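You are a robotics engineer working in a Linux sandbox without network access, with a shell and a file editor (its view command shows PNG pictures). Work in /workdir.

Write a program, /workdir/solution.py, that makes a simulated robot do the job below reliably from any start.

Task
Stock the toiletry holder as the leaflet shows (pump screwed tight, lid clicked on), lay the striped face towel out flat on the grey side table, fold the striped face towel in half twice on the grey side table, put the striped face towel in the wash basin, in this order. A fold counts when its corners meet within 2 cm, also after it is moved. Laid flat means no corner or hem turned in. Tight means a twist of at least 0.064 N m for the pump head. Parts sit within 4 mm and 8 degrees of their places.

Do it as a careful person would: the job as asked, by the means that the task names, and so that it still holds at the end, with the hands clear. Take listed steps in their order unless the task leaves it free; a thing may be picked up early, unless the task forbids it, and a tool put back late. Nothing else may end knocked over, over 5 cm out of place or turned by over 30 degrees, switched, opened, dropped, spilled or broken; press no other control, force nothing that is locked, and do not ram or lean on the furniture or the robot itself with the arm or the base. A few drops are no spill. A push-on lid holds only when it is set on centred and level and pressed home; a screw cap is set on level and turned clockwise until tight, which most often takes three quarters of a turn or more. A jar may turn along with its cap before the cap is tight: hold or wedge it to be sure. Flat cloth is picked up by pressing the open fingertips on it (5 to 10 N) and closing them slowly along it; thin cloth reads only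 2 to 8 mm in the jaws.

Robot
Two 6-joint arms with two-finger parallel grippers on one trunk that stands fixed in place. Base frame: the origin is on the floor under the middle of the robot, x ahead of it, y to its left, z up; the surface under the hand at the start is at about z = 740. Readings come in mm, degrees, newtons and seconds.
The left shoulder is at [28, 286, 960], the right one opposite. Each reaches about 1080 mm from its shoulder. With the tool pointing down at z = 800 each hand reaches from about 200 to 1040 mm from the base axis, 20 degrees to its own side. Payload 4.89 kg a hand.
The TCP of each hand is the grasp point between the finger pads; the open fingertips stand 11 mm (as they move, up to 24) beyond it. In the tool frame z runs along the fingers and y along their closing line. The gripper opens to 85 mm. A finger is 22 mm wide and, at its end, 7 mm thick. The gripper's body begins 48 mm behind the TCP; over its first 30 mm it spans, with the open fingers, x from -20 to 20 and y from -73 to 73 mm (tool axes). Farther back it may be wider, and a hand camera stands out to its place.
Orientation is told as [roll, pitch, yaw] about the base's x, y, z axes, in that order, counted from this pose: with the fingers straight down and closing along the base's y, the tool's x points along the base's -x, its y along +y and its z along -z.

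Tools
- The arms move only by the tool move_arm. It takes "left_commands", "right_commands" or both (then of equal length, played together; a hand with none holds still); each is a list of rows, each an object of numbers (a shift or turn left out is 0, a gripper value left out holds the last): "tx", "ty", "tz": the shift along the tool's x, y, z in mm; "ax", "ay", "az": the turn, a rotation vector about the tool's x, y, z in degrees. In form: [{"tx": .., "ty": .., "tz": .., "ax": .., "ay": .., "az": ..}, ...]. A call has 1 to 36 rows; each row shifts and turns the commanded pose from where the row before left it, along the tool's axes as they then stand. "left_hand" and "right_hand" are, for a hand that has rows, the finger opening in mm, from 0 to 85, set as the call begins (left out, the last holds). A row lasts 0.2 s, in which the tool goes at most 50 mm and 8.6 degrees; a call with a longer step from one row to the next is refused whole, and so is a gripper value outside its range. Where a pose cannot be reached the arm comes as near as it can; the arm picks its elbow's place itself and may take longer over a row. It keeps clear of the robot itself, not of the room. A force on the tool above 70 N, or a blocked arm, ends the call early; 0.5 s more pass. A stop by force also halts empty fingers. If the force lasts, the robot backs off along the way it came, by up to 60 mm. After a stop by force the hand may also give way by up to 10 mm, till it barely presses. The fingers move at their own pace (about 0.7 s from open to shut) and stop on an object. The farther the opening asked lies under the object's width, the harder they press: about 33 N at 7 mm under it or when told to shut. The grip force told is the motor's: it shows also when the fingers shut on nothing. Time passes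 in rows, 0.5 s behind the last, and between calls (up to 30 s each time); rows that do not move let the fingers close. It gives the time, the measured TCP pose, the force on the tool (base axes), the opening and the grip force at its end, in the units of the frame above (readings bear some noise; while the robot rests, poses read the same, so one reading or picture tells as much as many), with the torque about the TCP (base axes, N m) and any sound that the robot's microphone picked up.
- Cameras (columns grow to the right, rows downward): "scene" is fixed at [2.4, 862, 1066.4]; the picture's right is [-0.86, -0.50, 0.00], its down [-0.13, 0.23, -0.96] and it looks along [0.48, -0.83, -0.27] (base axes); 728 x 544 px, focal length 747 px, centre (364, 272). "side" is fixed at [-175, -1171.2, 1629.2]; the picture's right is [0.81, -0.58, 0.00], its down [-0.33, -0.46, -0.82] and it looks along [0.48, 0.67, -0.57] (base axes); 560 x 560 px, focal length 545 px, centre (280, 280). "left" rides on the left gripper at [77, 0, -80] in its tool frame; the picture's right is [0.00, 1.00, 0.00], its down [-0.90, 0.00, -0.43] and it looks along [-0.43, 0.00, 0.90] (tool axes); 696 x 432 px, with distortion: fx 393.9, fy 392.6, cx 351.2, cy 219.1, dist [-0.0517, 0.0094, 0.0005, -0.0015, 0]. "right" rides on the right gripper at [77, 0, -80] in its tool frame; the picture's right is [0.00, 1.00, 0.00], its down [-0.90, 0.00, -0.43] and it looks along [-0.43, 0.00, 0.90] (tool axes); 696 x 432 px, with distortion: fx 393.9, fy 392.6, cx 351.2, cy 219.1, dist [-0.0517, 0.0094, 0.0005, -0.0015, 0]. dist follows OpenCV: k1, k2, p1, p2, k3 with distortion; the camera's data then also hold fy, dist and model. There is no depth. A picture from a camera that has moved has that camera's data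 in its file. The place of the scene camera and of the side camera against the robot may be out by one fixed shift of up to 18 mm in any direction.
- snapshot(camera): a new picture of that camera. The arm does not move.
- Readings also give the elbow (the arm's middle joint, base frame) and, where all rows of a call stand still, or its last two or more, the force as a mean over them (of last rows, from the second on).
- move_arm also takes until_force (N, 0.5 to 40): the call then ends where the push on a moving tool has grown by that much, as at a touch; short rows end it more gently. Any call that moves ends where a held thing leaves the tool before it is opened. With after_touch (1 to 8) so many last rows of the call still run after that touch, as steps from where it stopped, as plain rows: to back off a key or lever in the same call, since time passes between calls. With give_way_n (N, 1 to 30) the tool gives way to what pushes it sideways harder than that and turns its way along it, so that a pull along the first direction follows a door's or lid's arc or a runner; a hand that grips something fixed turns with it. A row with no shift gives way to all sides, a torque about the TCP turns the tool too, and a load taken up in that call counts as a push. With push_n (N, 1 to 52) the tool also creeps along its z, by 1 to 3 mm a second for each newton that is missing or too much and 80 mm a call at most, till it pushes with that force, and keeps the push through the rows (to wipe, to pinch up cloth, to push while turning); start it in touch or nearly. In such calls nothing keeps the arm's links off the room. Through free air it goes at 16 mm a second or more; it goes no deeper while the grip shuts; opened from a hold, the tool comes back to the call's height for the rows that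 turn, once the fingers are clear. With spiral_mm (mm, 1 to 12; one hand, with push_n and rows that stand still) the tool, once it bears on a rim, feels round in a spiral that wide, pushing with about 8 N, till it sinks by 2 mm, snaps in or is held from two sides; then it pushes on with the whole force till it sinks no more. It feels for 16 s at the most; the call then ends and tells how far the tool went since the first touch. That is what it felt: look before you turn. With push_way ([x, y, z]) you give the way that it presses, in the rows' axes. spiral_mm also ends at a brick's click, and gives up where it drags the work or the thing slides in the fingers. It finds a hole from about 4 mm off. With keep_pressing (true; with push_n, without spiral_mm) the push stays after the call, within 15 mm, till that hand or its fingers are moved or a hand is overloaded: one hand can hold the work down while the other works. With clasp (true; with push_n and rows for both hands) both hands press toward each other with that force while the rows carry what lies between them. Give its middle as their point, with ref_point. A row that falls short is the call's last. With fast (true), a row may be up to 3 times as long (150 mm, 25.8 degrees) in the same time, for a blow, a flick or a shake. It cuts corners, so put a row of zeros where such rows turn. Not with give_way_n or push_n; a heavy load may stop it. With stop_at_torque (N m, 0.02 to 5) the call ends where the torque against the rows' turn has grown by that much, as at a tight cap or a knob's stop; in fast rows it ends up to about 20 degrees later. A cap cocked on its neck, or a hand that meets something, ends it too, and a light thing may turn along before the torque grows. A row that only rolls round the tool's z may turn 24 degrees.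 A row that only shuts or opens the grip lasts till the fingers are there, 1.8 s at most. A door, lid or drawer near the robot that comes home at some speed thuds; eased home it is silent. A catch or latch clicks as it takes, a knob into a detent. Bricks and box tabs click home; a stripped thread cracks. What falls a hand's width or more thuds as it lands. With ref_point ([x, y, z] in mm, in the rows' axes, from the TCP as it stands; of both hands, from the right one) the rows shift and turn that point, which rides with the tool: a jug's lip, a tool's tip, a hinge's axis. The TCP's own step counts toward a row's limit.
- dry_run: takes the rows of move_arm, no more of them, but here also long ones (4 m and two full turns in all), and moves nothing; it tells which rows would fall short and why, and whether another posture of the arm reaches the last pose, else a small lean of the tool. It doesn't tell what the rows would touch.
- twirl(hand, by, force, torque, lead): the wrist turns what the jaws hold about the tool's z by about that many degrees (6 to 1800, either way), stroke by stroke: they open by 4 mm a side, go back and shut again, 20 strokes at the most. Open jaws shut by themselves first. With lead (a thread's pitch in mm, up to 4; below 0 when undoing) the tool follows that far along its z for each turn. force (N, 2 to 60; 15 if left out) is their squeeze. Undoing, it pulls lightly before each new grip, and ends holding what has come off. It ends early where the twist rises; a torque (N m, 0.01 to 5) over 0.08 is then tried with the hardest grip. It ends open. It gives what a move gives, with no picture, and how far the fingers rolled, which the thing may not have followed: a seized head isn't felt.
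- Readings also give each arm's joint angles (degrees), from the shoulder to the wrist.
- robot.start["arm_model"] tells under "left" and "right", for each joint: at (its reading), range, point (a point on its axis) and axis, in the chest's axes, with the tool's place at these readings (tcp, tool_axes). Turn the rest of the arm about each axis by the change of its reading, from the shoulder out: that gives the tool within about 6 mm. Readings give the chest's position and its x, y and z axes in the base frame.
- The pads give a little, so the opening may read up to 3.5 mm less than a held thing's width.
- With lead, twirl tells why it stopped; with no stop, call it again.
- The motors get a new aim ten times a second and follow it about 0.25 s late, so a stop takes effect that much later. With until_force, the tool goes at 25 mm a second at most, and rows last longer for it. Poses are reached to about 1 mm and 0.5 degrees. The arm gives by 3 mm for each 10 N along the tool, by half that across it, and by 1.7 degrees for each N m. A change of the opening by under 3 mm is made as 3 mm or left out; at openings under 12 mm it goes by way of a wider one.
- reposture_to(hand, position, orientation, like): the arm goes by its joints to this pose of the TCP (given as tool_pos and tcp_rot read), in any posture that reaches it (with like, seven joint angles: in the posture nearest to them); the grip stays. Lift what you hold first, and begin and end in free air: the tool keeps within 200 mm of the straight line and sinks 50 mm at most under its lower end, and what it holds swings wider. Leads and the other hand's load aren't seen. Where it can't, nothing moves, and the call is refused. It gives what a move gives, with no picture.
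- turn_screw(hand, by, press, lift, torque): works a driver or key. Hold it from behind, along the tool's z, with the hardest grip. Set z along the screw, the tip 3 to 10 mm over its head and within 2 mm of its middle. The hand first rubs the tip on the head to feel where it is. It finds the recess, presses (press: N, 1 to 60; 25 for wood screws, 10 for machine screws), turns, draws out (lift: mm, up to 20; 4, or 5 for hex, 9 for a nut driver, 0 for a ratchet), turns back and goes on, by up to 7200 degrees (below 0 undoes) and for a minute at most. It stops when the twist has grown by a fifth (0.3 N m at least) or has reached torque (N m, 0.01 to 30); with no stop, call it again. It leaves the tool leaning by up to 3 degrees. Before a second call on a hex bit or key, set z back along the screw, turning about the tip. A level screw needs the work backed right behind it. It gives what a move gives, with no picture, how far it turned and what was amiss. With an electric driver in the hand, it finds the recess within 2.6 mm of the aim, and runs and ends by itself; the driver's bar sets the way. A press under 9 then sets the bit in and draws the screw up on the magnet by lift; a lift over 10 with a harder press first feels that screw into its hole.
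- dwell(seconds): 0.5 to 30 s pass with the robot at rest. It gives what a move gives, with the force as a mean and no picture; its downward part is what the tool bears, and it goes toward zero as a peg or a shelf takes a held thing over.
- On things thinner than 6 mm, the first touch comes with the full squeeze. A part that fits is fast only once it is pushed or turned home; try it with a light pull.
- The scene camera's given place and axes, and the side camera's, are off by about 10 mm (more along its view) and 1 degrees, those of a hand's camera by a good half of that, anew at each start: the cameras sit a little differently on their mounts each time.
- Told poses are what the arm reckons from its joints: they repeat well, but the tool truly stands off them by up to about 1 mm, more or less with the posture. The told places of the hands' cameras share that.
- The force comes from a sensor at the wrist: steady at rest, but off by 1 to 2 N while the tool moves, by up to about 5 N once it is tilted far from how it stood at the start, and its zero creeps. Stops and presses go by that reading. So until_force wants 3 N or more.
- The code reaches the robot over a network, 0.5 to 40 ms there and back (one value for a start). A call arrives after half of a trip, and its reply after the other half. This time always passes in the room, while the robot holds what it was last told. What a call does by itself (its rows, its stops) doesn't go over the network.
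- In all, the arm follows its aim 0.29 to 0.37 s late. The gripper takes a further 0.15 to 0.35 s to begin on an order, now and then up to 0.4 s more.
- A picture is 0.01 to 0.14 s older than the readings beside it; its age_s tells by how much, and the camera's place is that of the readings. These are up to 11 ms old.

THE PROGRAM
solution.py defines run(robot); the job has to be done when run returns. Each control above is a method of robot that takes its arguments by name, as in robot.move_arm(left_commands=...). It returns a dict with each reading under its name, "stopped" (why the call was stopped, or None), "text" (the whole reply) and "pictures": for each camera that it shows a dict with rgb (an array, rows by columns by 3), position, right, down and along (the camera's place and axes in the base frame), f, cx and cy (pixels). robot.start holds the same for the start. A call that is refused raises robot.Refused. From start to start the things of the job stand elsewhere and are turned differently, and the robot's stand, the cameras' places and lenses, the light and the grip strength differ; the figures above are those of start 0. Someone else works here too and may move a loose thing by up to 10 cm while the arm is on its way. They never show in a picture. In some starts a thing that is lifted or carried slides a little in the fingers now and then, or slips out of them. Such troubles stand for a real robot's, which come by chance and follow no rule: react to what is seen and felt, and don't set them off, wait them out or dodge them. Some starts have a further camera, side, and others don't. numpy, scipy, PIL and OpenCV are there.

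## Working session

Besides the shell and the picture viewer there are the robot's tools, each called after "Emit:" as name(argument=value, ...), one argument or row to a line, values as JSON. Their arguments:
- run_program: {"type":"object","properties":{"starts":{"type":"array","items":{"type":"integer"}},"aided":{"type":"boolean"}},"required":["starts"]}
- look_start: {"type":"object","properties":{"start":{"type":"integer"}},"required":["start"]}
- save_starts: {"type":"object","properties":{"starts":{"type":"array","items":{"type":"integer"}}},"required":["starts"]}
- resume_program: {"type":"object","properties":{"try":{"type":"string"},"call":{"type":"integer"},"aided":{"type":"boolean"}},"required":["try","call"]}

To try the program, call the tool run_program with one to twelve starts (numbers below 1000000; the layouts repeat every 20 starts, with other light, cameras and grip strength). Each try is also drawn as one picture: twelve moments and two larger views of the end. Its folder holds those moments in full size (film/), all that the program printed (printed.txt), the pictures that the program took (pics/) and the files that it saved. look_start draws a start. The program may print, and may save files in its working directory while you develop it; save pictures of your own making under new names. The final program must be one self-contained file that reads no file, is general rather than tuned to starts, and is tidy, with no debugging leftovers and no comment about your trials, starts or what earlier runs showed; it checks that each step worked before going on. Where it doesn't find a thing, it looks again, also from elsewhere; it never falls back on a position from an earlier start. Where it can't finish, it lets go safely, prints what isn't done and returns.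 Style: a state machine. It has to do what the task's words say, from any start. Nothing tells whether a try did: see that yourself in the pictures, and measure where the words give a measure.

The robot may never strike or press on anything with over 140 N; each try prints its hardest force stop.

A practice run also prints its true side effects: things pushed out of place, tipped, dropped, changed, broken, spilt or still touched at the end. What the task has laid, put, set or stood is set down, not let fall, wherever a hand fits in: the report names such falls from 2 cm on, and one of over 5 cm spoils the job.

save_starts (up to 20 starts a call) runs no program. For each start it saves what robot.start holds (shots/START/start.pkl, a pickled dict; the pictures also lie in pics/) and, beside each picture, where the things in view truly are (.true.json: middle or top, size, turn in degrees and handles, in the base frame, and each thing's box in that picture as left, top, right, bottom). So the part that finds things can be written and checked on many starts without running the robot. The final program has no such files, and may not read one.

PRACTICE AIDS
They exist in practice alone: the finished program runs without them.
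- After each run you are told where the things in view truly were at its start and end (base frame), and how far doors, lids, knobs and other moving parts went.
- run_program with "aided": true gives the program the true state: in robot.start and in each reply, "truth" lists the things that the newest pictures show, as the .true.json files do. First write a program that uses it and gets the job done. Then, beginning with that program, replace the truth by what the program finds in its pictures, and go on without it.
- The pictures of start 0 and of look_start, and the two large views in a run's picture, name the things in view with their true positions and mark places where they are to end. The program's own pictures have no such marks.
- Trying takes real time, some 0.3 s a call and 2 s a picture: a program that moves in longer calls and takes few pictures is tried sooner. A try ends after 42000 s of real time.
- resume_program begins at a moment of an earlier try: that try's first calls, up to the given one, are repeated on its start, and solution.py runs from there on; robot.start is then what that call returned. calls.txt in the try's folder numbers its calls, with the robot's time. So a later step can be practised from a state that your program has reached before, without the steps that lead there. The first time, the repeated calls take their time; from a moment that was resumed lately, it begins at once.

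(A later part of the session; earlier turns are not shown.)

View /workdir/v/m.png

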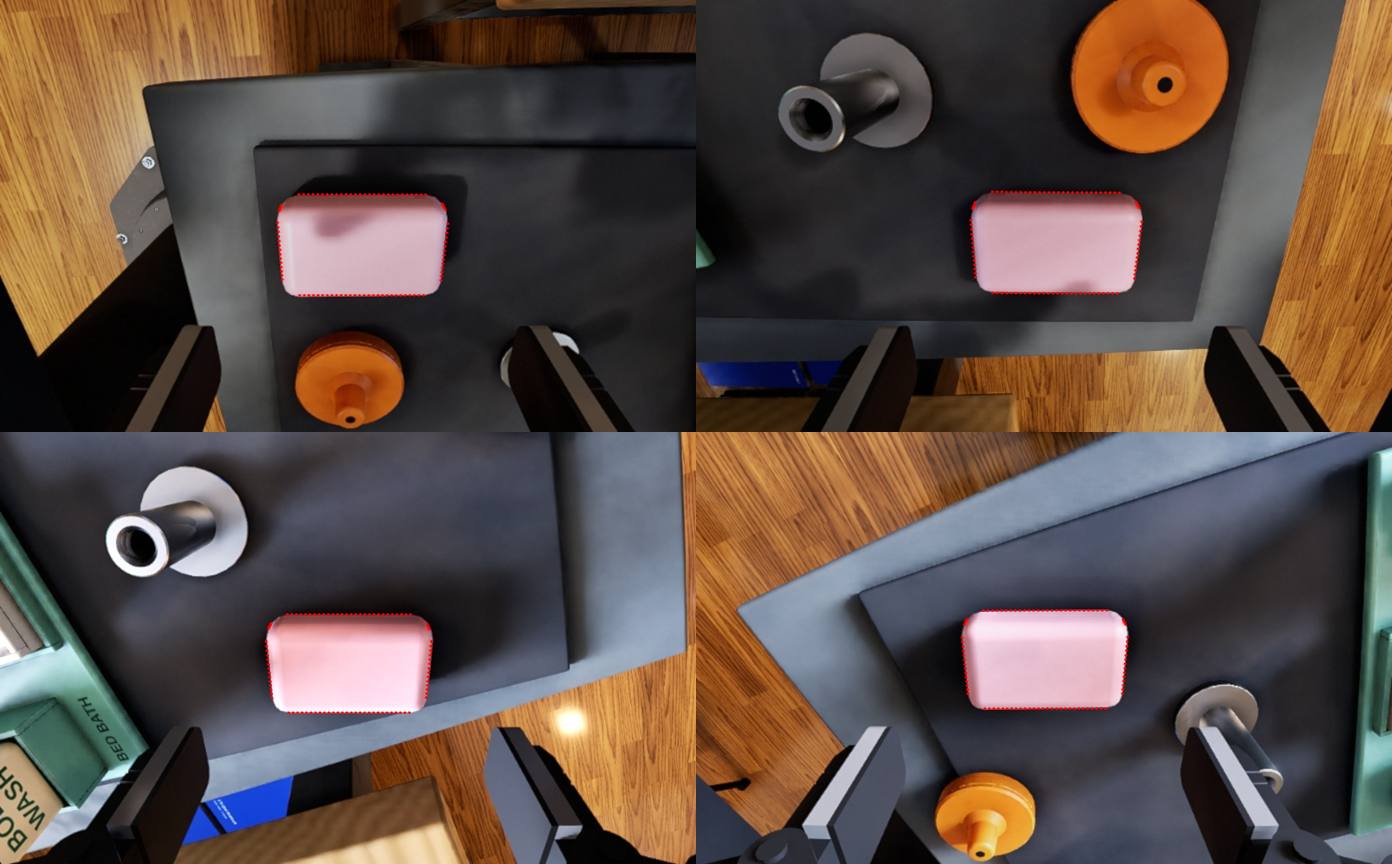

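```bash
cd /workdir; ls; wc -l prog/*.py solution.py; cat build.sh
```

```text
ba.json
ba.py
build.sh
dev_tail.py
devlib.py
dims.py
dims2.py
dv.py
ed.py
f2.py
f2h.py
lg.py
lib.py
ly.py
mont.py
notes.txt
nts.py
o1.txt
o2.txt
pics
prog
prog_027
prog_before_033
rectv.py
runs
sc.py
shots
solution.py
src
start0
sw.py
t1.py
t10.py
t11.py
t12.py
t13.py
t14.py
t15.py
t16.py
t17.py
t18.py
t19.py
t2.py
t20.py
t21.py
t22.py
t23.py
t24.py
t25.py
t26.py
t27.py
t28.py
t29.py
t3.py
t30.py
t31.py
t32.py
t33.py
t34.py
t35.py
t36.py
t37.py
t38.py
t39.py
t4.py
t40.py
t41.py
t42.py
t43.py
t44.py
t45.py
t46.py
t47.py
t48.py
t49.py
t5.py
t50.py
t51.py
t52.py
t53.py
t54.py
t55.py
t56.py
t57.py
t58.py
t6.py
t7.py
t8.py
t9.py
t_cal.py
t_dry.py
t_find.py
t_hold.py
t_plan.py
t_table.py
tc.py
times.py
tl.py
tr.py
truth.py
v
x.py
x023.py
x1.py
xr.py
xs.py
xv.py
    84 prog/00_head.py
   143 prog/10_shapes.py
   185 prog/20_vision.py
   165 prog/25_parts.py
   144 prog/30_table.py
   130 prog/35_cloth.py
   175 prog/40_robot.py
   171 prog/50_plan.py
   181 prog/55_scene.py
   392 prog/60_stock.py
   503 prog/70_towel.py
    30 prog/80_run.py
  2368 solution.py
  4671 total
#!/bin/bash
# build.sh [extra files] -> solution.py ; lib.py is always the plain concatenation of prog/
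cd /workdir; cat prog/*.py > lib.py; cat prog/*.py "$@" > solution.py
```

```bash
cd /workdir; cat prog/00_head.py prog/10_shapes.py prog/20_vision.py
```

```text
"""Stocks the toiletry holder, lays the face towel flat, folds it twice and puts it in the basin.

Lengths are in mm, angles in degrees and forces in N. A pose is a 4 x 4 matrix in the base frame.
"""
import collections
import contextlib
import functools
import itertools
import math

import cv2
import numpy as np
from scipy.ndimage import gaussian_filter1d, minimum_filter1d
from scipy.optimize import least_squares
from scipy.spatial.transform import Rotation


# ---------------------------------------------------------------------------------------------
# Geometry
# ---------------------------------------------------------------------------------------------

X, Y, Z = np.eye(3)


def vec(*values):
    return np.array(values, float)


def norm(v):
    return np.linalg.norm(v, axis=-1)


def unit(v):
    return v / np.maximum(norm(v), 1e-9)[..., None]


def frame(axes=np.eye(3), origin=(0, 0, 0)):
    pose = np.eye(4)
    pose[:3, :3], pose[:3, 3] = axes, origin
    return pose


def shift(offset):
    return frame(origin=offset)


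def turn(rotation_vector, about=np.zeros(3)):
    axes = cv2.Rodrigues(np.radians(np.asarray(rotation_vector, float)))[0]
    return frame(axes, about - axes @ about)


def inverse(pose):
    return frame(pose[:3, :3].T, -pose[:3, :3].T @ pose[:3, 3])


def place_of(pose):
    return pose[:3, 3]


def carry(pose, points):
    return np.asarray(points, float) @ pose[:3, :3].T + pose[:3, 3]


def turn_between(first, second):
    """The rotation vector, in the first pose's axes, that leads to the second pose's axes."""
    return np.degrees(Rotation.from_matrix(first[:3, :3].T @ second[:3, :3]).as_rotvec())


def angle_between(u, v):
    return math.degrees(math.acos(np.clip(unit(u) @ unit(v), -1, 1)))


def heading(direction):
    return math.degrees(math.atan2(direction[1], direction[0]))


def wrapped(angle):
    return (angle + 180) % 360 - 180


def tool_pose(position, yaw=0.0, pitch=0.0):
    """With no yaw and pitch, the fingers point down and close along the base's y."""
    return shift(position) @ turn(yaw * Z) @ turn((180 + pitch) * Y)


# ---------------------------------------------------------------------------------------------
# Shapes: every thing is a union of upright prisms with rounded corners
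# ---------------------------------------------------------------------------------------------

def block(length, width, low, high, x=0.0, y=0.0, corner=0.0, wall=0.0, soft=0.0):
    """A prism: hollow if it has a wall, its upper and lower edges rounded by `soft`."""
    return [x, y, (low + high) / 2, length / 2, width / 2, (high - low) / 2, corner, wall, soft]


def drum(diameter, low, high, **more):
    return block(diameter, diameter, low, high, corner=diameter / 2, **more)


def prism_distance(prisms, points):
    """Signed distance of points, given from the prisms' middles."""
    corner, wall, soft = prisms[..., 6], prisms[..., 7], prisms[..., 8]
    over = np.abs(points) - prisms[..., 3:6]

    def outside(a, b, radius):
        a, b = a + radius, b + radius
        return np.hypot(np.maximum(a, 0), np.maximum(b, 0)) + np.minimum(np.maximum(a, b), 0) - radius

    flat = outside(over[..., 0], over[..., 1], corner)
    flat = np.where(wall > 0, np.abs(flat + wall / 2) - wall / 2, flat)
    return outside(flat, over[..., 2], soft)


def ring(hx, hy, corner, step):
    """Points and outward normals along a rounded rectangle."""
    points, normals = [], []
    for quarter, (half, reach) in enumerate([(hy, hx), (hx, hy)] * 2):
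        axes = turn(90 * quarter * Z)[:3, :3]
        straight, count = half - corner, round(2 * (half - corner) / step)
        for k in range(count):
            points.append(axes @ vec(reach, straight * ((2 * k + 1) / count - 1), 0))
            normals.append(axes @ X)
        count = round(math.pi / 2 * corner / step)
        for k in range(count):
            angle = math.pi / 2 * (k + 0.5) / count
            normal = vec(math.cos(angle), math.sin(angle), 0)
            points.append(axes @ (vec(reach - corner, straight, 0) + corner * normal))
            normals.append(axes @ normal)
    return np.reshape(points, (-1, 3)), np.reshape(normals, (-1, 3))


class Shape:
    def __init__(self, *prisms, step=2.5):
        self.prisms = np.array(prisms, float)
        self.step = step
        self.low = (self.prisms[:, :3] - self.prisms[:, 3:6]).min(0)
        self.high = (self.prisms[:, :3] + self.prisms[:, 3:6]).max(0)
        self.middle = (self.low + self.high) / 2

    def distance(self, points):
        return prism_distance(self.prisms, points[..., None, :] - self.prisms[:, :3]).min(-1)

    def wires(self):
        """Points along all edges: place, direction and the radius of the edge's rounding."""
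        rows = []
        for x, y, z, hx, hy, hz, corner, wall, soft in self.prisms:
            for inset in [soft] + [wall] * (1 if wall else 0):
                points, normals = ring(hx - inset, hy - inset, max(corner - inset, 0), self.step)
                for height in (z - hz + soft, z + hz - soft):
                    rows += [(*(p + (x, y, height)), *np.cross(Z, n), soft) for p, n in zip(points, normals)]
            for cx, cy in {(sx * (hx - corner), sy * (hy - corner)) for sx in (-1, 1) for sy in (-1, 1)}:
                for height in np.arange(z - hz + soft + self.step / 2, z + hz - soft, self.step):
                    rows.append((x + cx, y + cy, height, *Z, corner))
        return np.array(rows)

    def outline(self, eye):
        """Points and directions of the edges and silhouettes that an eye may see."""
        points, along, radius = self.wires[:, :3], self.wires[:, 3:6], self.wires[:, 6:]
        sight = eye - points
        sight -= along * np.sum(sight * along, 1, keepdims=True)
        sine = np.minimum(radius / norm(sight)[:, None], 1)
        sight = unit(sight)
        points = points + radius * sine * sight
        aside = radius * np.sqrt(1 - sine ** 2) * np.cross(along, sight)
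        rounded = radius[:, 0] > 0
        points, along = np.vstack([points + aside, (points - aside)[rounded]]), np.vstack([along, along[rounded]])
        outside = self.distance(points) > -0.02
        return points[outside], along[outside]

    @functools.lru_cache(maxsize=None)
    def shell(self, gap, count):
        """Points spread at random, `gap` outside the surface."""
        points = np.random.default_rng(0).uniform(self.low - gap - 1, self.high + gap + 1, (60000, 3))
        return points[np.abs(self.distance(points) - gap) < 0.5][:count]


class Bodies:
    """Shapes at their poses, for tests of sight and of clearance."""

    def __init__(self, placed):
        self.prisms = np.vstack([shape.prisms for shape, _ in placed])
        self.axes = np.array([pose[:3, :3] for shape, pose in placed for _ in shape.prisms])
        self.middles = np.vstack([carry(pose, shape.prisms[:, :3]) for shape, pose in placed])

    def local(self, points):
        return (points - self.middles[:, None]) @ self.axes

    def gaps(self, points, reach=25.0):
        """How near the points come to each prism; `reach` for all that are farther."""
        local = self.local(points)
        prism, point = np.nonzero(np.all(np.abs(local) < self.prisms[:, None, 3:6] + reach, -1))
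        gaps = np.full(len(self.prisms), reach)
        np.minimum.at(gaps, prism, prism_distance(self.prisms[prism], local[prism, point]))
        return gaps

    def hide(self, points, eye):
        """Which of the points the bodies hide from the eye."""
        start = self.local(points)
        way = self.local(eye[None]) - start + 1e-9
        half = self.prisms[:, None, 3:6] - 0.3
        first, second = (-half - start) / way, (half - start) / way
        enter = np.maximum(np.minimum(first, second).max(-1), 0)
        leave = np.minimum(np.maximum(first, second).min(-1), 1)
        prism, point = np.nonzero(enter < leave)
        steps = np.linspace(enter[prism, point], leave[prism, point], 20)[..., None]
        depth = prism_distance(self.prisms[prism], start[prism, point] + steps * way[prism, point])
        hidden = np.zeros(len(points), bool)
        hidden[point[depth.min(0) < -0.35]] = True
        return hidden


def finger_reach(opening):
    """How far the fingertips stand beyond the TCP: they swing forward as they close."""
    return math.sqrt(57.15 ** 2 - (opening / 2 - 5.3) ** 2) - 32.4


def hand_shape(opening, camera=True):
    tip, half = finger_reach(opening), opening / 2
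    prisms = [block(40, 2 * min(half + 61, 73), -78, tip - 74), drum(80, -300, -78)]
    for side in (-1, 1):
        prisms += [block(22, 8, tip - 38, tip, y=side * (half + 4)),
                   block(27, 22, tip - 50, tip - 38, y=side * (half + 12)),
                   block(36, 44, tip - 74, tip - 50, y=side * (half + 14))]
    if camera:
        prisms += [block(50, 46, -112, -68, x=81), block(50, 24, -140, -100, x=55)]
    return Shape(*prisms)


# ---------------------------------------------------------------------------------------------
# Pictures, and fitting shapes to their edges
# ---------------------------------------------------------------------------------------------

OUT_OF_SIGHT = -1.0  # in place of the share of a thing's edges that were found


class View:
    """A hand camera's picture. `mount` is the camera's true pose, in its told axes, from the TCP."""

    def __init__(self, picture, tool, opening, mount=None):
        self.rgb = np.ascontiguousarray(picture['rgb'], np.uint8)
        self.focal = vec(picture['f'], picture.get('fy', picture['f']))
        self.centre = vec(picture['cx'], picture['cy'])
        self.lens = np.array(picture.get('dist', np.zeros(5)), float)
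        self.told = frame(np.transpose([picture[k] for k in ('right', 'down', 'along')]), place_of(tool))
        self.told_place = carry(inverse(self.told), picture['position'])
        self.mount = shift(self.told_place) if mount is None else mount
        self.tool, self.opening = tool, opening
        self.size = vec(*self.rgb.shape[1::-1])

    def balanced(self, gains):
        self.rgb = np.clip(self.rgb * gains, 0, 255).round().astype(np.uint8)
        return self

    @property
    def pose(self):
        return self.told @ self.mount

    @property
    def eye(self):
        return place_of(self.pose)

    def project(self, points):
        local = carry(inverse(self.pose), points)
        x, y = (np.clip(local[..., k] / np.maximum(local[..., 2], 1), -1.5, 1.5) for k in (0, 1))
        k1, k2, p1, p2, k3 = self.lens
        r2 = x * x + y * y
        gain = 1 + r2 * (k1 + r2 * (k2 + r2 * k3))
        return self.centre + self.focal * np.stack([x * gain + 2 * p1 * x * y + p2 * (r2 + 2 * x * x),
                                                    y * gain + 2 * p2 * x * y + p1 * (r2 + 2 * y * y)], -1)

    def rays(self, pixels):
        """Directions of sight in the camera's axes."""
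        matrix = np.array([[self.focal[0], 0, self.centre[0]], [0, self.focal[1], self.centre[1]], Z])
        flat = cv2.undistortPoints(np.asarray(pixels, float).reshape(-1, 1, 2), matrix, self.lens)[:, 0]
        return np.column_stack([flat, np.ones(len(flat))])

    def on_level(self, pixels, height):
        rays = self.rays(pixels) @ self.pose[:3, :3].T
        return self.eye + rays * (height - self.eye[2]) / np.minimum(rays[:, 2:], -1e-3)

    def clear(self):
        """The pixels that the camera's own fingers and the picture's border leave free."""
        mask = np.zeros(self.rgb.shape[:2], np.uint8)
        mask[3:-3, 3:-3] = 1
        signs = np.array(list(itertools.product((-1, 1), repeat=3)))
        for prism in hand_shape(self.opening, camera=False).prisms[2:]:
            corners = self.project(carry(self.tool, prism[:3] + signs * (prism[3:6] + 1.0)))
            cv2.fillConvexPoly(mask, cv2.convexHull(corners.round().astype(np.int32)), 0)
        return mask

    def blank(self, points):
        """Takes a thing's convex outline out of the free pixels."""
        local = carry(inverse(self.pose), points)
        ahead = points[np.abs(local[:, :2]).max(1) < 1.5 * local[:, 2]]
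        if len(ahead) > 2:
            cv2.fillConvexPoly(self.clear, cv2.convexHull(self.project(ahead).round().astype(np.int32)), 0)

    def features(self):
        """The rays to the picture's distinct spots, and the marks by which they are known again."""
        grey, free = cv2.cvtColor(self.rgb, cv2.COLOR_RGB2GRAY), cv2.erode(self.clear, np.ones((15, 15)))
        spots, marks = cv2.SIFT_create(1500, contrastThreshold=0.02).detectAndCompute(grey, free)
        return self.rays(np.array([spot.pt for spot in spots]) - 0.25), marks

    def slopes(self):
        image = cv2.GaussianBlur(self.rgb.astype(np.float32), (0, 0), 0.6)
        return [cv2.Scharr(image, cv2.CV_32F, *order, scale=1 / 32) for order in ((1, 0), (0, 1))]

    @staticmethod
    def read(image, pixels):
        """The image's values at any array of pixels; zero outside."""
        flat = pixels.reshape(-1, 2).astype(np.float32)
        grid = np.vstack([flat, np.zeros((256 - len(flat) % 256, 2), np.float32)]).reshape(-1, 256, 2)
        values = cv2.remap(image, grid, None, cv2.INTER_LINEAR)
        return values.reshape(-1, *image.shape[2:])[:len(flat)].reshape(pixels.shape[:-1] + image.shape[2:])

    def edges_near(self, pixels, normals, span):
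        """Offsets and strengths (0 to 1) of the edges that cross each pixel's normal."""
        offsets = np.arange(-span - 1, span + 1.5)
        line = pixels[:, None] + offsets[:, None] * normals[:, None]
        gx, gy = (self.read(slope, line) for slope in self.slopes)
        nx, ny = normals[:, 0, None, None], normals[:, 1, None, None]
        across, along = norm(gx * nx + gy * ny), norm(gy * nx - gx * ny)
        before, peak, after = across[:, :-2], across[:, 1:-1], across[:, 2:]
        contrast = np.maximum(peak - 1.5 * along[:, 1:-1], 0) * (peak > before) * (peak >= after)
        between = 0.5 * (after - before) / np.maximum(2 * peak - before - after, 1e-3)
        return offsets[1:-1] + np.clip(between, -0.5, 0.5), contrast ** 2 / (contrast ** 2 + 8.0 ** 2)


def calibrate(views):
    """Finds the camera's true mount: the rays to a feature seen in two pictures have to meet."""
    features = [view.features for view in views]
    matches = np.array([(i, j, *features[i][0][best.queryIdx], *features[j][0][best.trainIdx])
                        for i, j in itertools.combinations(range(len(views)), 2)
                        for best, second in cv2.BFMatcher().knnMatch(features[i][1], features[j][1], k=2)
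                        if best.distance < 0.7 * second.distance])
    told = np.array([view.told for view in views])
    slack = vec(0.5, 0.5, 0.5, 5, 5, 5)  # how far a camera tends to be turned and shifted on its mount

    def mount(values):
        return shift(views[0].told_place + values[3:]) @ turn(values[:3])

    def meeting(values):
        """By how many pixels the rays of each match miss each other, and how far ahead they meet."""
        first, second = ((told @ mount(values))[matches[:, k].astype(int)] for k in (0, 1))
        a = np.einsum('nij,nj->ni', first[:, :3, :3], matches[:, 2:5])
        b = np.einsum('nij,nj->ni', second[:, :3, :3], matches[:, 5:8])
        base, normal = second[:, :3, 3] - first[:, :3, 3], np.cross(a, b)
        levers = np.array([np.cross(base, a), np.cross(base, b)])
        return (views[0].focal[0] * np.sum(normal * base, 1) / (np.hypot(*norm(levers)) + 1e-9),
                np.sum(levers * normal, -1).min(0) / (norm(normal) ** 2 + 1e-9))

    def refine(values):
        for scale in (3, 1, 0.5):
            result = least_squares(lambda v: np.append(meeting(v)[0], 0.4 * v / slack), values, loss='cauchy', f_scale=scale)
            values = result.x
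        return result

    misses, depths = meeting(np.zeros(6))
    matches = matches[(np.abs(misses) < 30) & (depths > 150)]
    starts = np.random.default_rng(0).normal(0, slack, (5, 6))
    return mount(min(map(refine, starts), key=lambda result: result.cost).x)


def share_of(result):
    return result[1]


def edge_samples(shape, pose, view, bodies, span):
    """For the shape's visible edges: how they move in the picture with its pose, and the edges found."""
    points, along = shape.outline(carry(inverse(pose), view.eye))
    points, along = carry(pose, points), along @ pose[:3, :3].T
    seen = View.read(view.clear, view.project(points)) > 0
    seen[seen] = ~bodies.hide(points[seen], view.eye)
    points, along = points[seen], along[seen]
    pixels = view.project(points)
    tangents = unit(view.project(points + along) - pixels)
    normals = np.column_stack([-tangents[:, 1], tangents[:, 0]])
    moves = np.column_stack([np.sum((view.project(points + axis) - pixels) * normals, 1) for axis in (X, Y, Z)])
    turns = np.radians(np.cross(points - carry(pose, shape.middle), moves))
    return (np.hstack([turns, moves]), *view.edges_near(pixels, normals, span))


def fit(shape, pose, views, others=(), spans=(8, 4, 2), give=(20, 20, 20, 30, 30, 30), axes=np.eye(3)):
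    """Moves a shape onto the pictures' edges; returns its pose and the share of its edges found.

    `give` is how far it is expected to turn about and shift along `axes`.
    """
    both = np.kron(np.eye(2), axes)
    stiffness = both @ np.diag(4.0 / np.square(give)) @ both.T
    moved, share = np.zeros(6), 0.0
    for span in spans:
        bodies = Bodies([(shape, pose), *others])
        samples = [edge_samples(shape, pose, view, bodies, span) for view in views]
        effect, offsets, strengths = (np.vstack(rows) for rows in zip(*samples))
        if len(effect) < 15:
            return pose, OUT_OF_SIGHT
        step = np.zeros(6)
        for blur in np.geomspace(span / 2, max(span / 5, 0.6), 10):
            votes = strengths * np.exp(-0.5 * ((offsets - (effect @ step)[:, None]) / blur) ** 2)
            total = votes.sum(1) + 0.2
            weight = votes.sum(1) / total / blur ** 2
            pull = (votes * offsets).sum(1) / total / blur ** 2
            step = np.linalg.solve(effect.T @ (weight[:, None] * effect) + stiffness,
                                   effect.T @ pull - stiffness @ moved)
        share = votes.max(1).mean()
        moved += step
        pose = shift(step[3:]) @ turn(step[:3], carry(pose, shape.middle)) @ pose
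    return pose, share
```

```bash
cd /workdir; cat prog/25_parts.py prog/30_table.py
```

```text
# ---------------------------------------------------------------------------------------------
# The things of the job, and finding them
# ---------------------------------------------------------------------------------------------

TABLE_TOP = 740.0
BOARD_TOP = 746.0
FRAME_TOP = 761.0  # where a part lies that has come down on the holder

SHAPES = {
    'holder': Shape(block(220, 96, 0, 8), block(47.2, 47.2, 8, 35, x=-80, wall=2.7),
                    block(59, 87, 8, 14, x=-5, wall=2.5), drum(55, 8, 29.7, x=74, wall=2.5), step=3.5),
    'bottle': Shape(block(39.5, 39.5, 0, 69.5, corner=3.4, soft=3.4), drum(20.8, 69.5, 82.6, wall=2.5), step=2),
    'pump': Shape(drum(5.4, -33, 14), drum(29, 0, 18, wall=2.5), drum(28, 14, 18), drum(8.5, 18, 26.5),
                  drum(18, 26.5, 35.5), block(7.5, 21.7, 28, 34.5, y=-10.85), step=1.5),
    'dish': Shape(block(52, 80, 0, 18, wall=3), block(46, 74, 0, 12)),
    'soap': Shape(block(42, 68, 0, 22, corner=6.5, soft=6.5), step=2),
    'beaker': Shape(drum(47.3, 0, 70.2, wall=3), drum(41.2, 0, 3)),
    'lid': Shape(drum(54.7, 0, 10.8), drum(14, 10.8, 30.2, soft=2.4), drum(4.5, 29, 30.3), step=2),
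    'stand': Shape(drum(42, 0, 4), drum(17.8, 4, 49.5, wall=3.2), step=2),
    'leaflet': Shape(block(80, 470, -20, 290, x=36)),
    'board': Shape(block(320, 240, -6, 0), step=8),
    'basin': Shape(block(320, 210, 0, 50, corner=30, wall=3), step=6),
}

NOZZLE = Shape(block(7.5, 12, 28, 34.5, y=-15.7), step=1.5)

# Ranges of hue (0 to 180), saturation and brightness, in the order in which the things are sought.
COLOURS = {
    'holder': [((55, 25, 70), (92, 165, 255))],
    'beaker': [((96, 90, 30), (120, 255, 255))],
    'soap': [((140, 14, 150), (180, 150, 255)), ((0, 30, 120), (6, 150, 255))],
    'lid': [((5, 140, 130), (26, 255, 255))],
    'dish': [((0, 0, 180), (180, 45, 255))],
    'bottle': [((13, 35, 125), (40, 110, 255)), ((13, 20, 170), (40, 35, 255)), ((0, 0, 215), (180, 30, 255))],
    'pump': [((0, 0, 180), (180, 45, 255)), ((0, 10, 150), (25, 65, 255))],
}

# The least share of a thing's edges that has to be found in a survey.
LEAST_SHARE = {'holder': 0.3, 'bottle': 0.38, 'pump': 0.24, 'dish': 0.35, 'soap': 0.42, 'beaker': 0.35, 'lid': 0.38}

# The tilts at which a thing can come to rest.
RESTING_TILTS = {'holder': (0,), 'beaker': (0, 0, 12, 90), 'soap': (0,), 'lid': (0, 12), 'dish': (0,),
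                 'bottle': (0, 0, 15, 35, 90), 'pump': (0, 90, 107, 160)}

# Turns after which a thing looks much the same.
LOOKALIKES = {'holder': [turn(180 * Z)], 'pump': [turn(180 * Y, about=9 * Z)]}


def colour_mask(view, ranges):
    hsv = cv2.cvtColor(cv2.GaussianBlur(view.rgb, (0, 0), 0.8), cv2.COLOR_RGB2HSV)
    mask = np.max([cv2.inRange(hsv, low, high) for low, high in ranges], 0)
    return cv2.morphologyEx(mask, cv2.MORPH_CLOSE, np.ones((7, 7))) > 0


class Finder:
    """Finds things near a place from several views: first by their colour, then by their edges."""

    CELL = 3.0

    def __init__(self, views, centre, reach):
        self.views = views
        self.corner = vec(centre[0] - reach, centre[1] - reach, TABLE_TOP - 6)
        counts = (int(2 * reach / self.CELL),) * 2 + (48,)
        self.points = (self.corner + self.CELL * np.moveaxis(np.indices(counts), 0, -1)).astype(np.float32)
        self.pixels = []
        for view in views:
            column, row = np.moveaxis(np.clip(view.project(self.points).round(), 0, view.size - 1), -1, 0)
            self.pixels.append((row * view.size[0] + column).astype(np.int32))
        self.seen = sum(view.clear.ravel()[pixels] for view, pixels in zip(views, self.pixels))

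    def votes(self, name, others, floor):
        """For each cell, how well the views agree that it has the thing's colour."""
        hits = sum((colour_mask(view, COLOURS[name]) * view.clear).ravel()[pixels]
                   for view, pixels in zip(self.views, self.pixels))
        votes = (hits / np.maximum(self.seen, 2).astype(np.float32)) ** 2
        likely = np.nonzero(votes > 0.1)
        for shape, pose in others:
            local = carry(inverse(pose), self.points[likely])
            inside = np.all((local > shape.low - (2, 2, 12)) & (local < shape.high + (2, 2, 12)), 1)
            if floor > BOARD_TOP and shape.high[2] < 40:
                inside[inside] = shape.distance(local[inside]) < 2
            votes[tuple(index[inside] for index in likely)] = 0
        return votes

    def blobs(self, shape, votes, floor):
        """Places where a patch of about the shape's size has its colour."""
        size = np.mean(shape.high[:2] - shape.low[:2]) / self.CELL
        low = int((floor - self.corner[2]) / self.CELL)
        flat = cv2.GaussianBlur(votes[:, :, low:low + 3 + int(0.6 * shape.high[2] / self.CELL)].mean(2), (0, 0), size / 4)
        lead = flat - cv2.GaussianBlur(flat, (0, 0), size * 0.7)
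        peaks = np.argwhere((lead == cv2.dilate(lead, np.ones((int(size / 2) * 2 + 1,) * 2))) & (lead > 0.02))
        return [self.points[i, j, low] for i, j in sorted(peaks, key=lambda peak: -lead[tuple(peak)])[:7]]

    def guesses(self, name, votes, blob):
        """Poses near a blob that put the thing's surface on its colour and its surroundings off it."""
        shape, random = SHAPES[name], np.random.default_rng(1)
        skin, halo = shape.shell(-0.5, 110) - shape.middle, shape.shell(9, 70) - shape.middle

        def merit(turns, middles):
            points = np.vstack([skin, halo]) @ turns.transpose(0, 2, 1) + middles[:, None]
            cells = np.clip(((points - self.corner) / self.CELL + 0.5).astype(int), 0, np.array(votes.shape) - 1)
            found = votes[cells[..., 0], cells[..., 1], cells[..., 2]]
            foot = points[:, :len(skin), 2].min(1)
            return (found[:, :len(skin)].mean(1) - 0.7 * found[:, len(skin):].mean(1)
                    - 0.03 * np.maximum(TABLE_TOP - foot, 0) - 0.01 * np.maximum(foot - blob[2] - 3, 0))

        angles = random.uniform(0, 360, (1200 * len(RESTING_TILTS[name]), 3))
        angles[:, 1] = random.choice(RESTING_TILTS[name], len(angles))
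        turns = Rotation.from_euler('ZYZ', angles, degrees=True).as_matrix()
        middles = blob + random.normal(0, norm(shape.high - shape.low) / 9, (len(angles), 3))
        middles[:, 2] = blob[2] - (turns[:, 2] @ skin.T).min(1)
        merits = merit(turns, middles)
        best = np.argsort(-merits)[:40]
        turns, middles, merits = turns[best], middles[best], merits[best]
        sway = vec(1, 1, 1) if max(RESTING_TILTS[name]) > 20 else vec(0.2, 0.2, 1)
        for size in np.geomspace(6, 1, 70):
            nudges = Rotation.from_rotvec(random.normal(0, 1.5 * size, (len(best), 3)) * sway, degrees=True)
            new_turns, new_middles = nudges.as_matrix() @ turns, middles + random.normal(0, size / 2, middles.shape)
            new_merits = merit(new_turns, new_middles)
            gain = new_merits > merits
            turns[gain], middles[gain], merits[gain] = new_turns[gain], new_middles[gain], new_merits[gain]
        guesses = []
        for k in np.argsort(-merits):
            pose = frame(turns[k], middles[k]) @ shift(-shape.middle)
            if len(guesses) < 6 and all(shape.distance(carry(inverse(other) @ pose, skin + shape.middle)).max() > 5
                                        for _, other in guesses):
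                guesses.append((merits[k], pose))
        return guesses

    def find(self, name, others, floor=BOARD_TOP):
        """The pose of a thing that rests at about that level, and the share of its edges that were found."""
        shape, votes = SHAPES[name], self.votes(name, others, floor)
        best, best_share = None, 0.0
        guesses = [self.guesses(name, votes, blob) for blob in self.blobs(shape, votes, floor)]
        for merit, guess in sorted(itertools.chain(*guesses), key=lambda guess: -guess[0]):
            if best_share > 0.52 or merit < 0.15:
                break
            for flip in [np.eye(4), *LOOKALIKES.get(name, ())]:
                pose, share = fit(shape, guess @ flip, self.views, others, spans=(12, 6, 3, 2))
                in_sight = sum(View.read(view.clear, view.project(carry(pose, shape.middle))) for view in self.views)
                if share > best_share and in_sight > 1 and carry(pose, shape.shell(0, 200))[:, 2].min() > TABLE_TOP - 8:
                    best, best_share = pose, share
        if best is None:
            return None, 0.0
        if name == 'pump':
            best = turn_nozzle(best, self.views, others)
        starts = [best]
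        if best_share < 0.52:
            level = frame(turn(heading(best[:3, 0]) * Z)[:3, :3], carry(best, shape.middle)) @ shift(-shape.middle)
            starts += [shift(height * Z) @ pose for pose in (best, level) for height in (-9, -6, -3, 0, 4)]
        return max((fit(shape, start, self.views, others, spans=(4, 2, 2)) for start in starts), key=share_of)


def turn_nozzle(pump, views, others):
    """The pump's pose, rolled about its axis to where the pictures show its nozzle."""
    def support(pose):
        bodies, total = Bodies([(SHAPES['pump'], pose), *others]), 0.0
        for view in views:
            _, offsets, strengths = edge_samples(NOZZLE, pose, view, bodies, 3)
            total += np.sum((strengths * np.exp(-0.5 * (offsets / 1.5) ** 2)).max(1) - 0.35)
        return total

    return max((pump @ turn(roll * Z) for roll in range(0, 360, 8)), key=support)


# ---------------------------------------------------------------------------------------------
# The table seen from above
# ---------------------------------------------------------------------------------------------

TABLE_SIZE = vec(690, 990)
LEAFLET_WIDTH = 420.0

GREY = [((0, 0, 25), (180, 80, 255))]
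DULL = [((0, 0, 0), (180, 100, 200))]
PINK = [((150, 35, 70), (180, 170, 255)), ((0, 35, 70), (8, 170, 255))]
GREEN = [((55, 120, 20), (92, 255, 170))]
YELLOW = [((13, 125, 60), (30, 255, 255))]

MAP_CELL = 2.5
MAP_POINTS = np.stack(np.meshgrid(np.arange(100, 1150, MAP_CELL), np.arange(-750, 750, MAP_CELL), [0.0],
                                  indexing='ij'), -1)[:, :, 0].astype(np.float32)


def map_of(views, height, feature, points=MAP_POINTS):
    """The mean of a feature of the pictures over a level plane; NaN where no picture shows it."""
    total, count = 0.0, 0.0
    for view in views:
        pixels = view.project(points + height * Z).astype(np.float32)
        seen = cv2.remap(view.clear, pixels, None, cv2.INTER_NEAREST)
        total += seen * cv2.remap(feature(view).astype(np.float32), pixels, None, cv2.INTER_LINEAR)
        count += seen
    return np.where(count > 0, total / np.maximum(count, 1), np.nan).astype(np.float32)


def brightness(view):
    return 4 * np.log(view.rgb.max(2) + 10.0)


def coolness(view):
    red, _, blue = np.moveaxis(view.rgb + 10.0, 2, 0)
    return np.log(blue / red)


def coloured(ranges):
    return lambda view: colour_mask(view, ranges)


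def within(pose, half_sizes):
    """The cells of the map that lie in a rectangle."""
    return np.all(np.abs(carry(inverse(pose), MAP_POINTS)[..., :2]) < half_sizes, -1)


def white_balance(views):
    """Gains for red, green and blue that take out an unusual colour cast, as judged by the grey table."""
    cast = np.nanmedian(map_of(views, TABLE_TOP, coolness)[within(shift((560, 0, 0)), (170, 350))])
    return np.exp(vec(0.5, 0, -0.5) * np.nan_to_num(cast - np.clip(cast, -0.25, -0.04)))


def match_outline(plan, points, normals, yaws, allowed, height):
    """The pose at which the map is most often higher inside an outline than outside, and how often."""
    rows, columns = np.nonzero(allowed)
    margin = 260
    padded = np.pad(plan, margin, constant_values=np.nan)

    def window(offset):
        i, j = np.round(offset[:2] / MAP_CELL).astype(int) + margin
        return padded[rows.min() + i:rows.max() + i + 1, columns.min() + j:columns.max() + j + 1]

    best = (None, 0.0)
    for yaw in yaws:
        inner, outer = (carry(turn(yaw * Z), points + side * normals) for side in (-3.5, 3.5))
        score = sum(np.nan_to_num(np.clip(window(a) - window(b), -1, 1)) for a, b in zip(inner, outer))
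        score = cv2.GaussianBlur(score, (3, 3), 0)[rows - rows.min(), columns - columns.min()] / len(points)
        k = score.argmax()
        if score[k] > best[1]:
            best = (shift(MAP_POINTS[rows[k], columns[k]] + height * Z) @ turn(yaw * Z), score[k])
    return best


def find_table(views):
    plan = map_of(views, TABLE_TOP, coloured(GREY)) + 3 * map_of(views, TABLE_TOP, coolness)
    return match_outline(plan, *ring(*TABLE_SIZE / 2, 0, 12), [0], within(shift((630, 0, 0)), (250, 300)), TABLE_TOP)


def board_guesses(views, table):
    """Likely poses of the dark board, the best first."""
    plan = -map_of(views, BOARD_TOP, brightness)
    plan[~(map_of(views, BOARD_TOP, coloured(DULL)) > 0.7) | ~within(table, TABLE_SIZE / 2 + 10)] = np.nan
    allowed = within(table @ shift((-70, 300, 0)), (135, 130))
    for _ in range(5):
        pose, _ = match_outline(plan, *ring(160, 120, 0, 20), range(-30, 31, 2), allowed, BOARD_TOP)
        if pose is None:
            return
        yield fit(SHAPES['board'], pose, views, spans=(5, 3), give=(0.02, 0.02, 1, 3, 3, 0.1))[0]
        allowed &= ~within(pose, (12, 12))


def find_board(views, table, others):
    """The poses of the board and of the pump's stand, which is part of it."""
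    for board in board_guesses(views, table):
        stand, share = fit(SHAPES['stand'], board @ shift((-20, 6, 0)), views, others,
                           give=(0.05, 0.05, 0.1, 10, 10, 0.5))
        if share > 0.35:
            return board, stand
    return None


def find_basin(views, table):
    plan = map_of(views, TABLE_TOP + 50, coloured(PINK))
    pose, _ = match_outline(plan, *ring(160, 105, 30, 20), range(-39, 40, 3),
                            within(table @ shift((-50, -320, 0)), (250, 200)), TABLE_TOP)
    if pose is None:
        return None, 0.0
    return max((fit(SHAPES['basin'], pose @ shift((x, y, 0)), views, spans=(10, 5, 3, 2),
                    give=(0.02, 0.02, 10, 30, 30, 0.2)) for x in (-12, 0, 12) for y in (-24, -12, 0, 12)),
               key=share_of)


def find_leaflet(views, table):
    """The leaflet's pose, at the middle of its foot. It stands on the table and leans back."""
    plan = map_of(views, TABLE_TOP, brightness)
    half = LEAFLET_WIDTH / 2
    points = [(0, y, 0) for y in np.arange(-half + 5, half, 10)] + [(x, y, 0) for x in (8, 16, 24) for y in (-half, half)]
    normals = [-X if x == 0 else np.sign(y) * Y for x, y, _ in points]
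    foot, _ = match_outline(plan, np.array(points), np.array(normals), range(-20, 21),
                            within(table @ shift((120, 0, 0)), (200, 140)), TABLE_TOP)
    return foot @ turn(18 * Y)


def find_heap(views, table, ranges):
    """The middle and the radius of the largest heap of cloth of a colour on the table."""
    mask = (map_of(views, TABLE_TOP + 15, coloured(ranges)) > 0.6) & within(table, TABLE_SIZE / 2 - 10)
    count, labels, stats, _ = cv2.connectedComponentsWithStats(cv2.erode(mask.astype(np.uint8), np.ones((5, 5))))
    if count < 2 or stats[1:, cv2.CC_STAT_AREA].max() < 600:
        return None
    points = MAP_POINTS[labels == 1 + stats[1:, cv2.CC_STAT_AREA].argmax()]
    (x, y), radius = cv2.minEnclosingCircle(np.ascontiguousarray(points[:, :2]))
    return vec(x, y, TABLE_TOP), radius


def surroundings(table, board, heaps):
    """Rough shapes of what stands around the parts: both tables, the board, heaps of cloth."""
    placed = [(Shape(block(*TABLE_SIZE, -60, 0), block(1400, 600, -60, 44, y=TABLE_SIZE[1] / 2 + 325)), table),
              (SHAPES['board'], board)]
    for middle, radius, height in heaps:
        placed.append((Shape(drum(1.5 * radius, 0, 35, soft=15), drum(radius, 0, height, soft=30)), shift(middle)))
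    return placed
```

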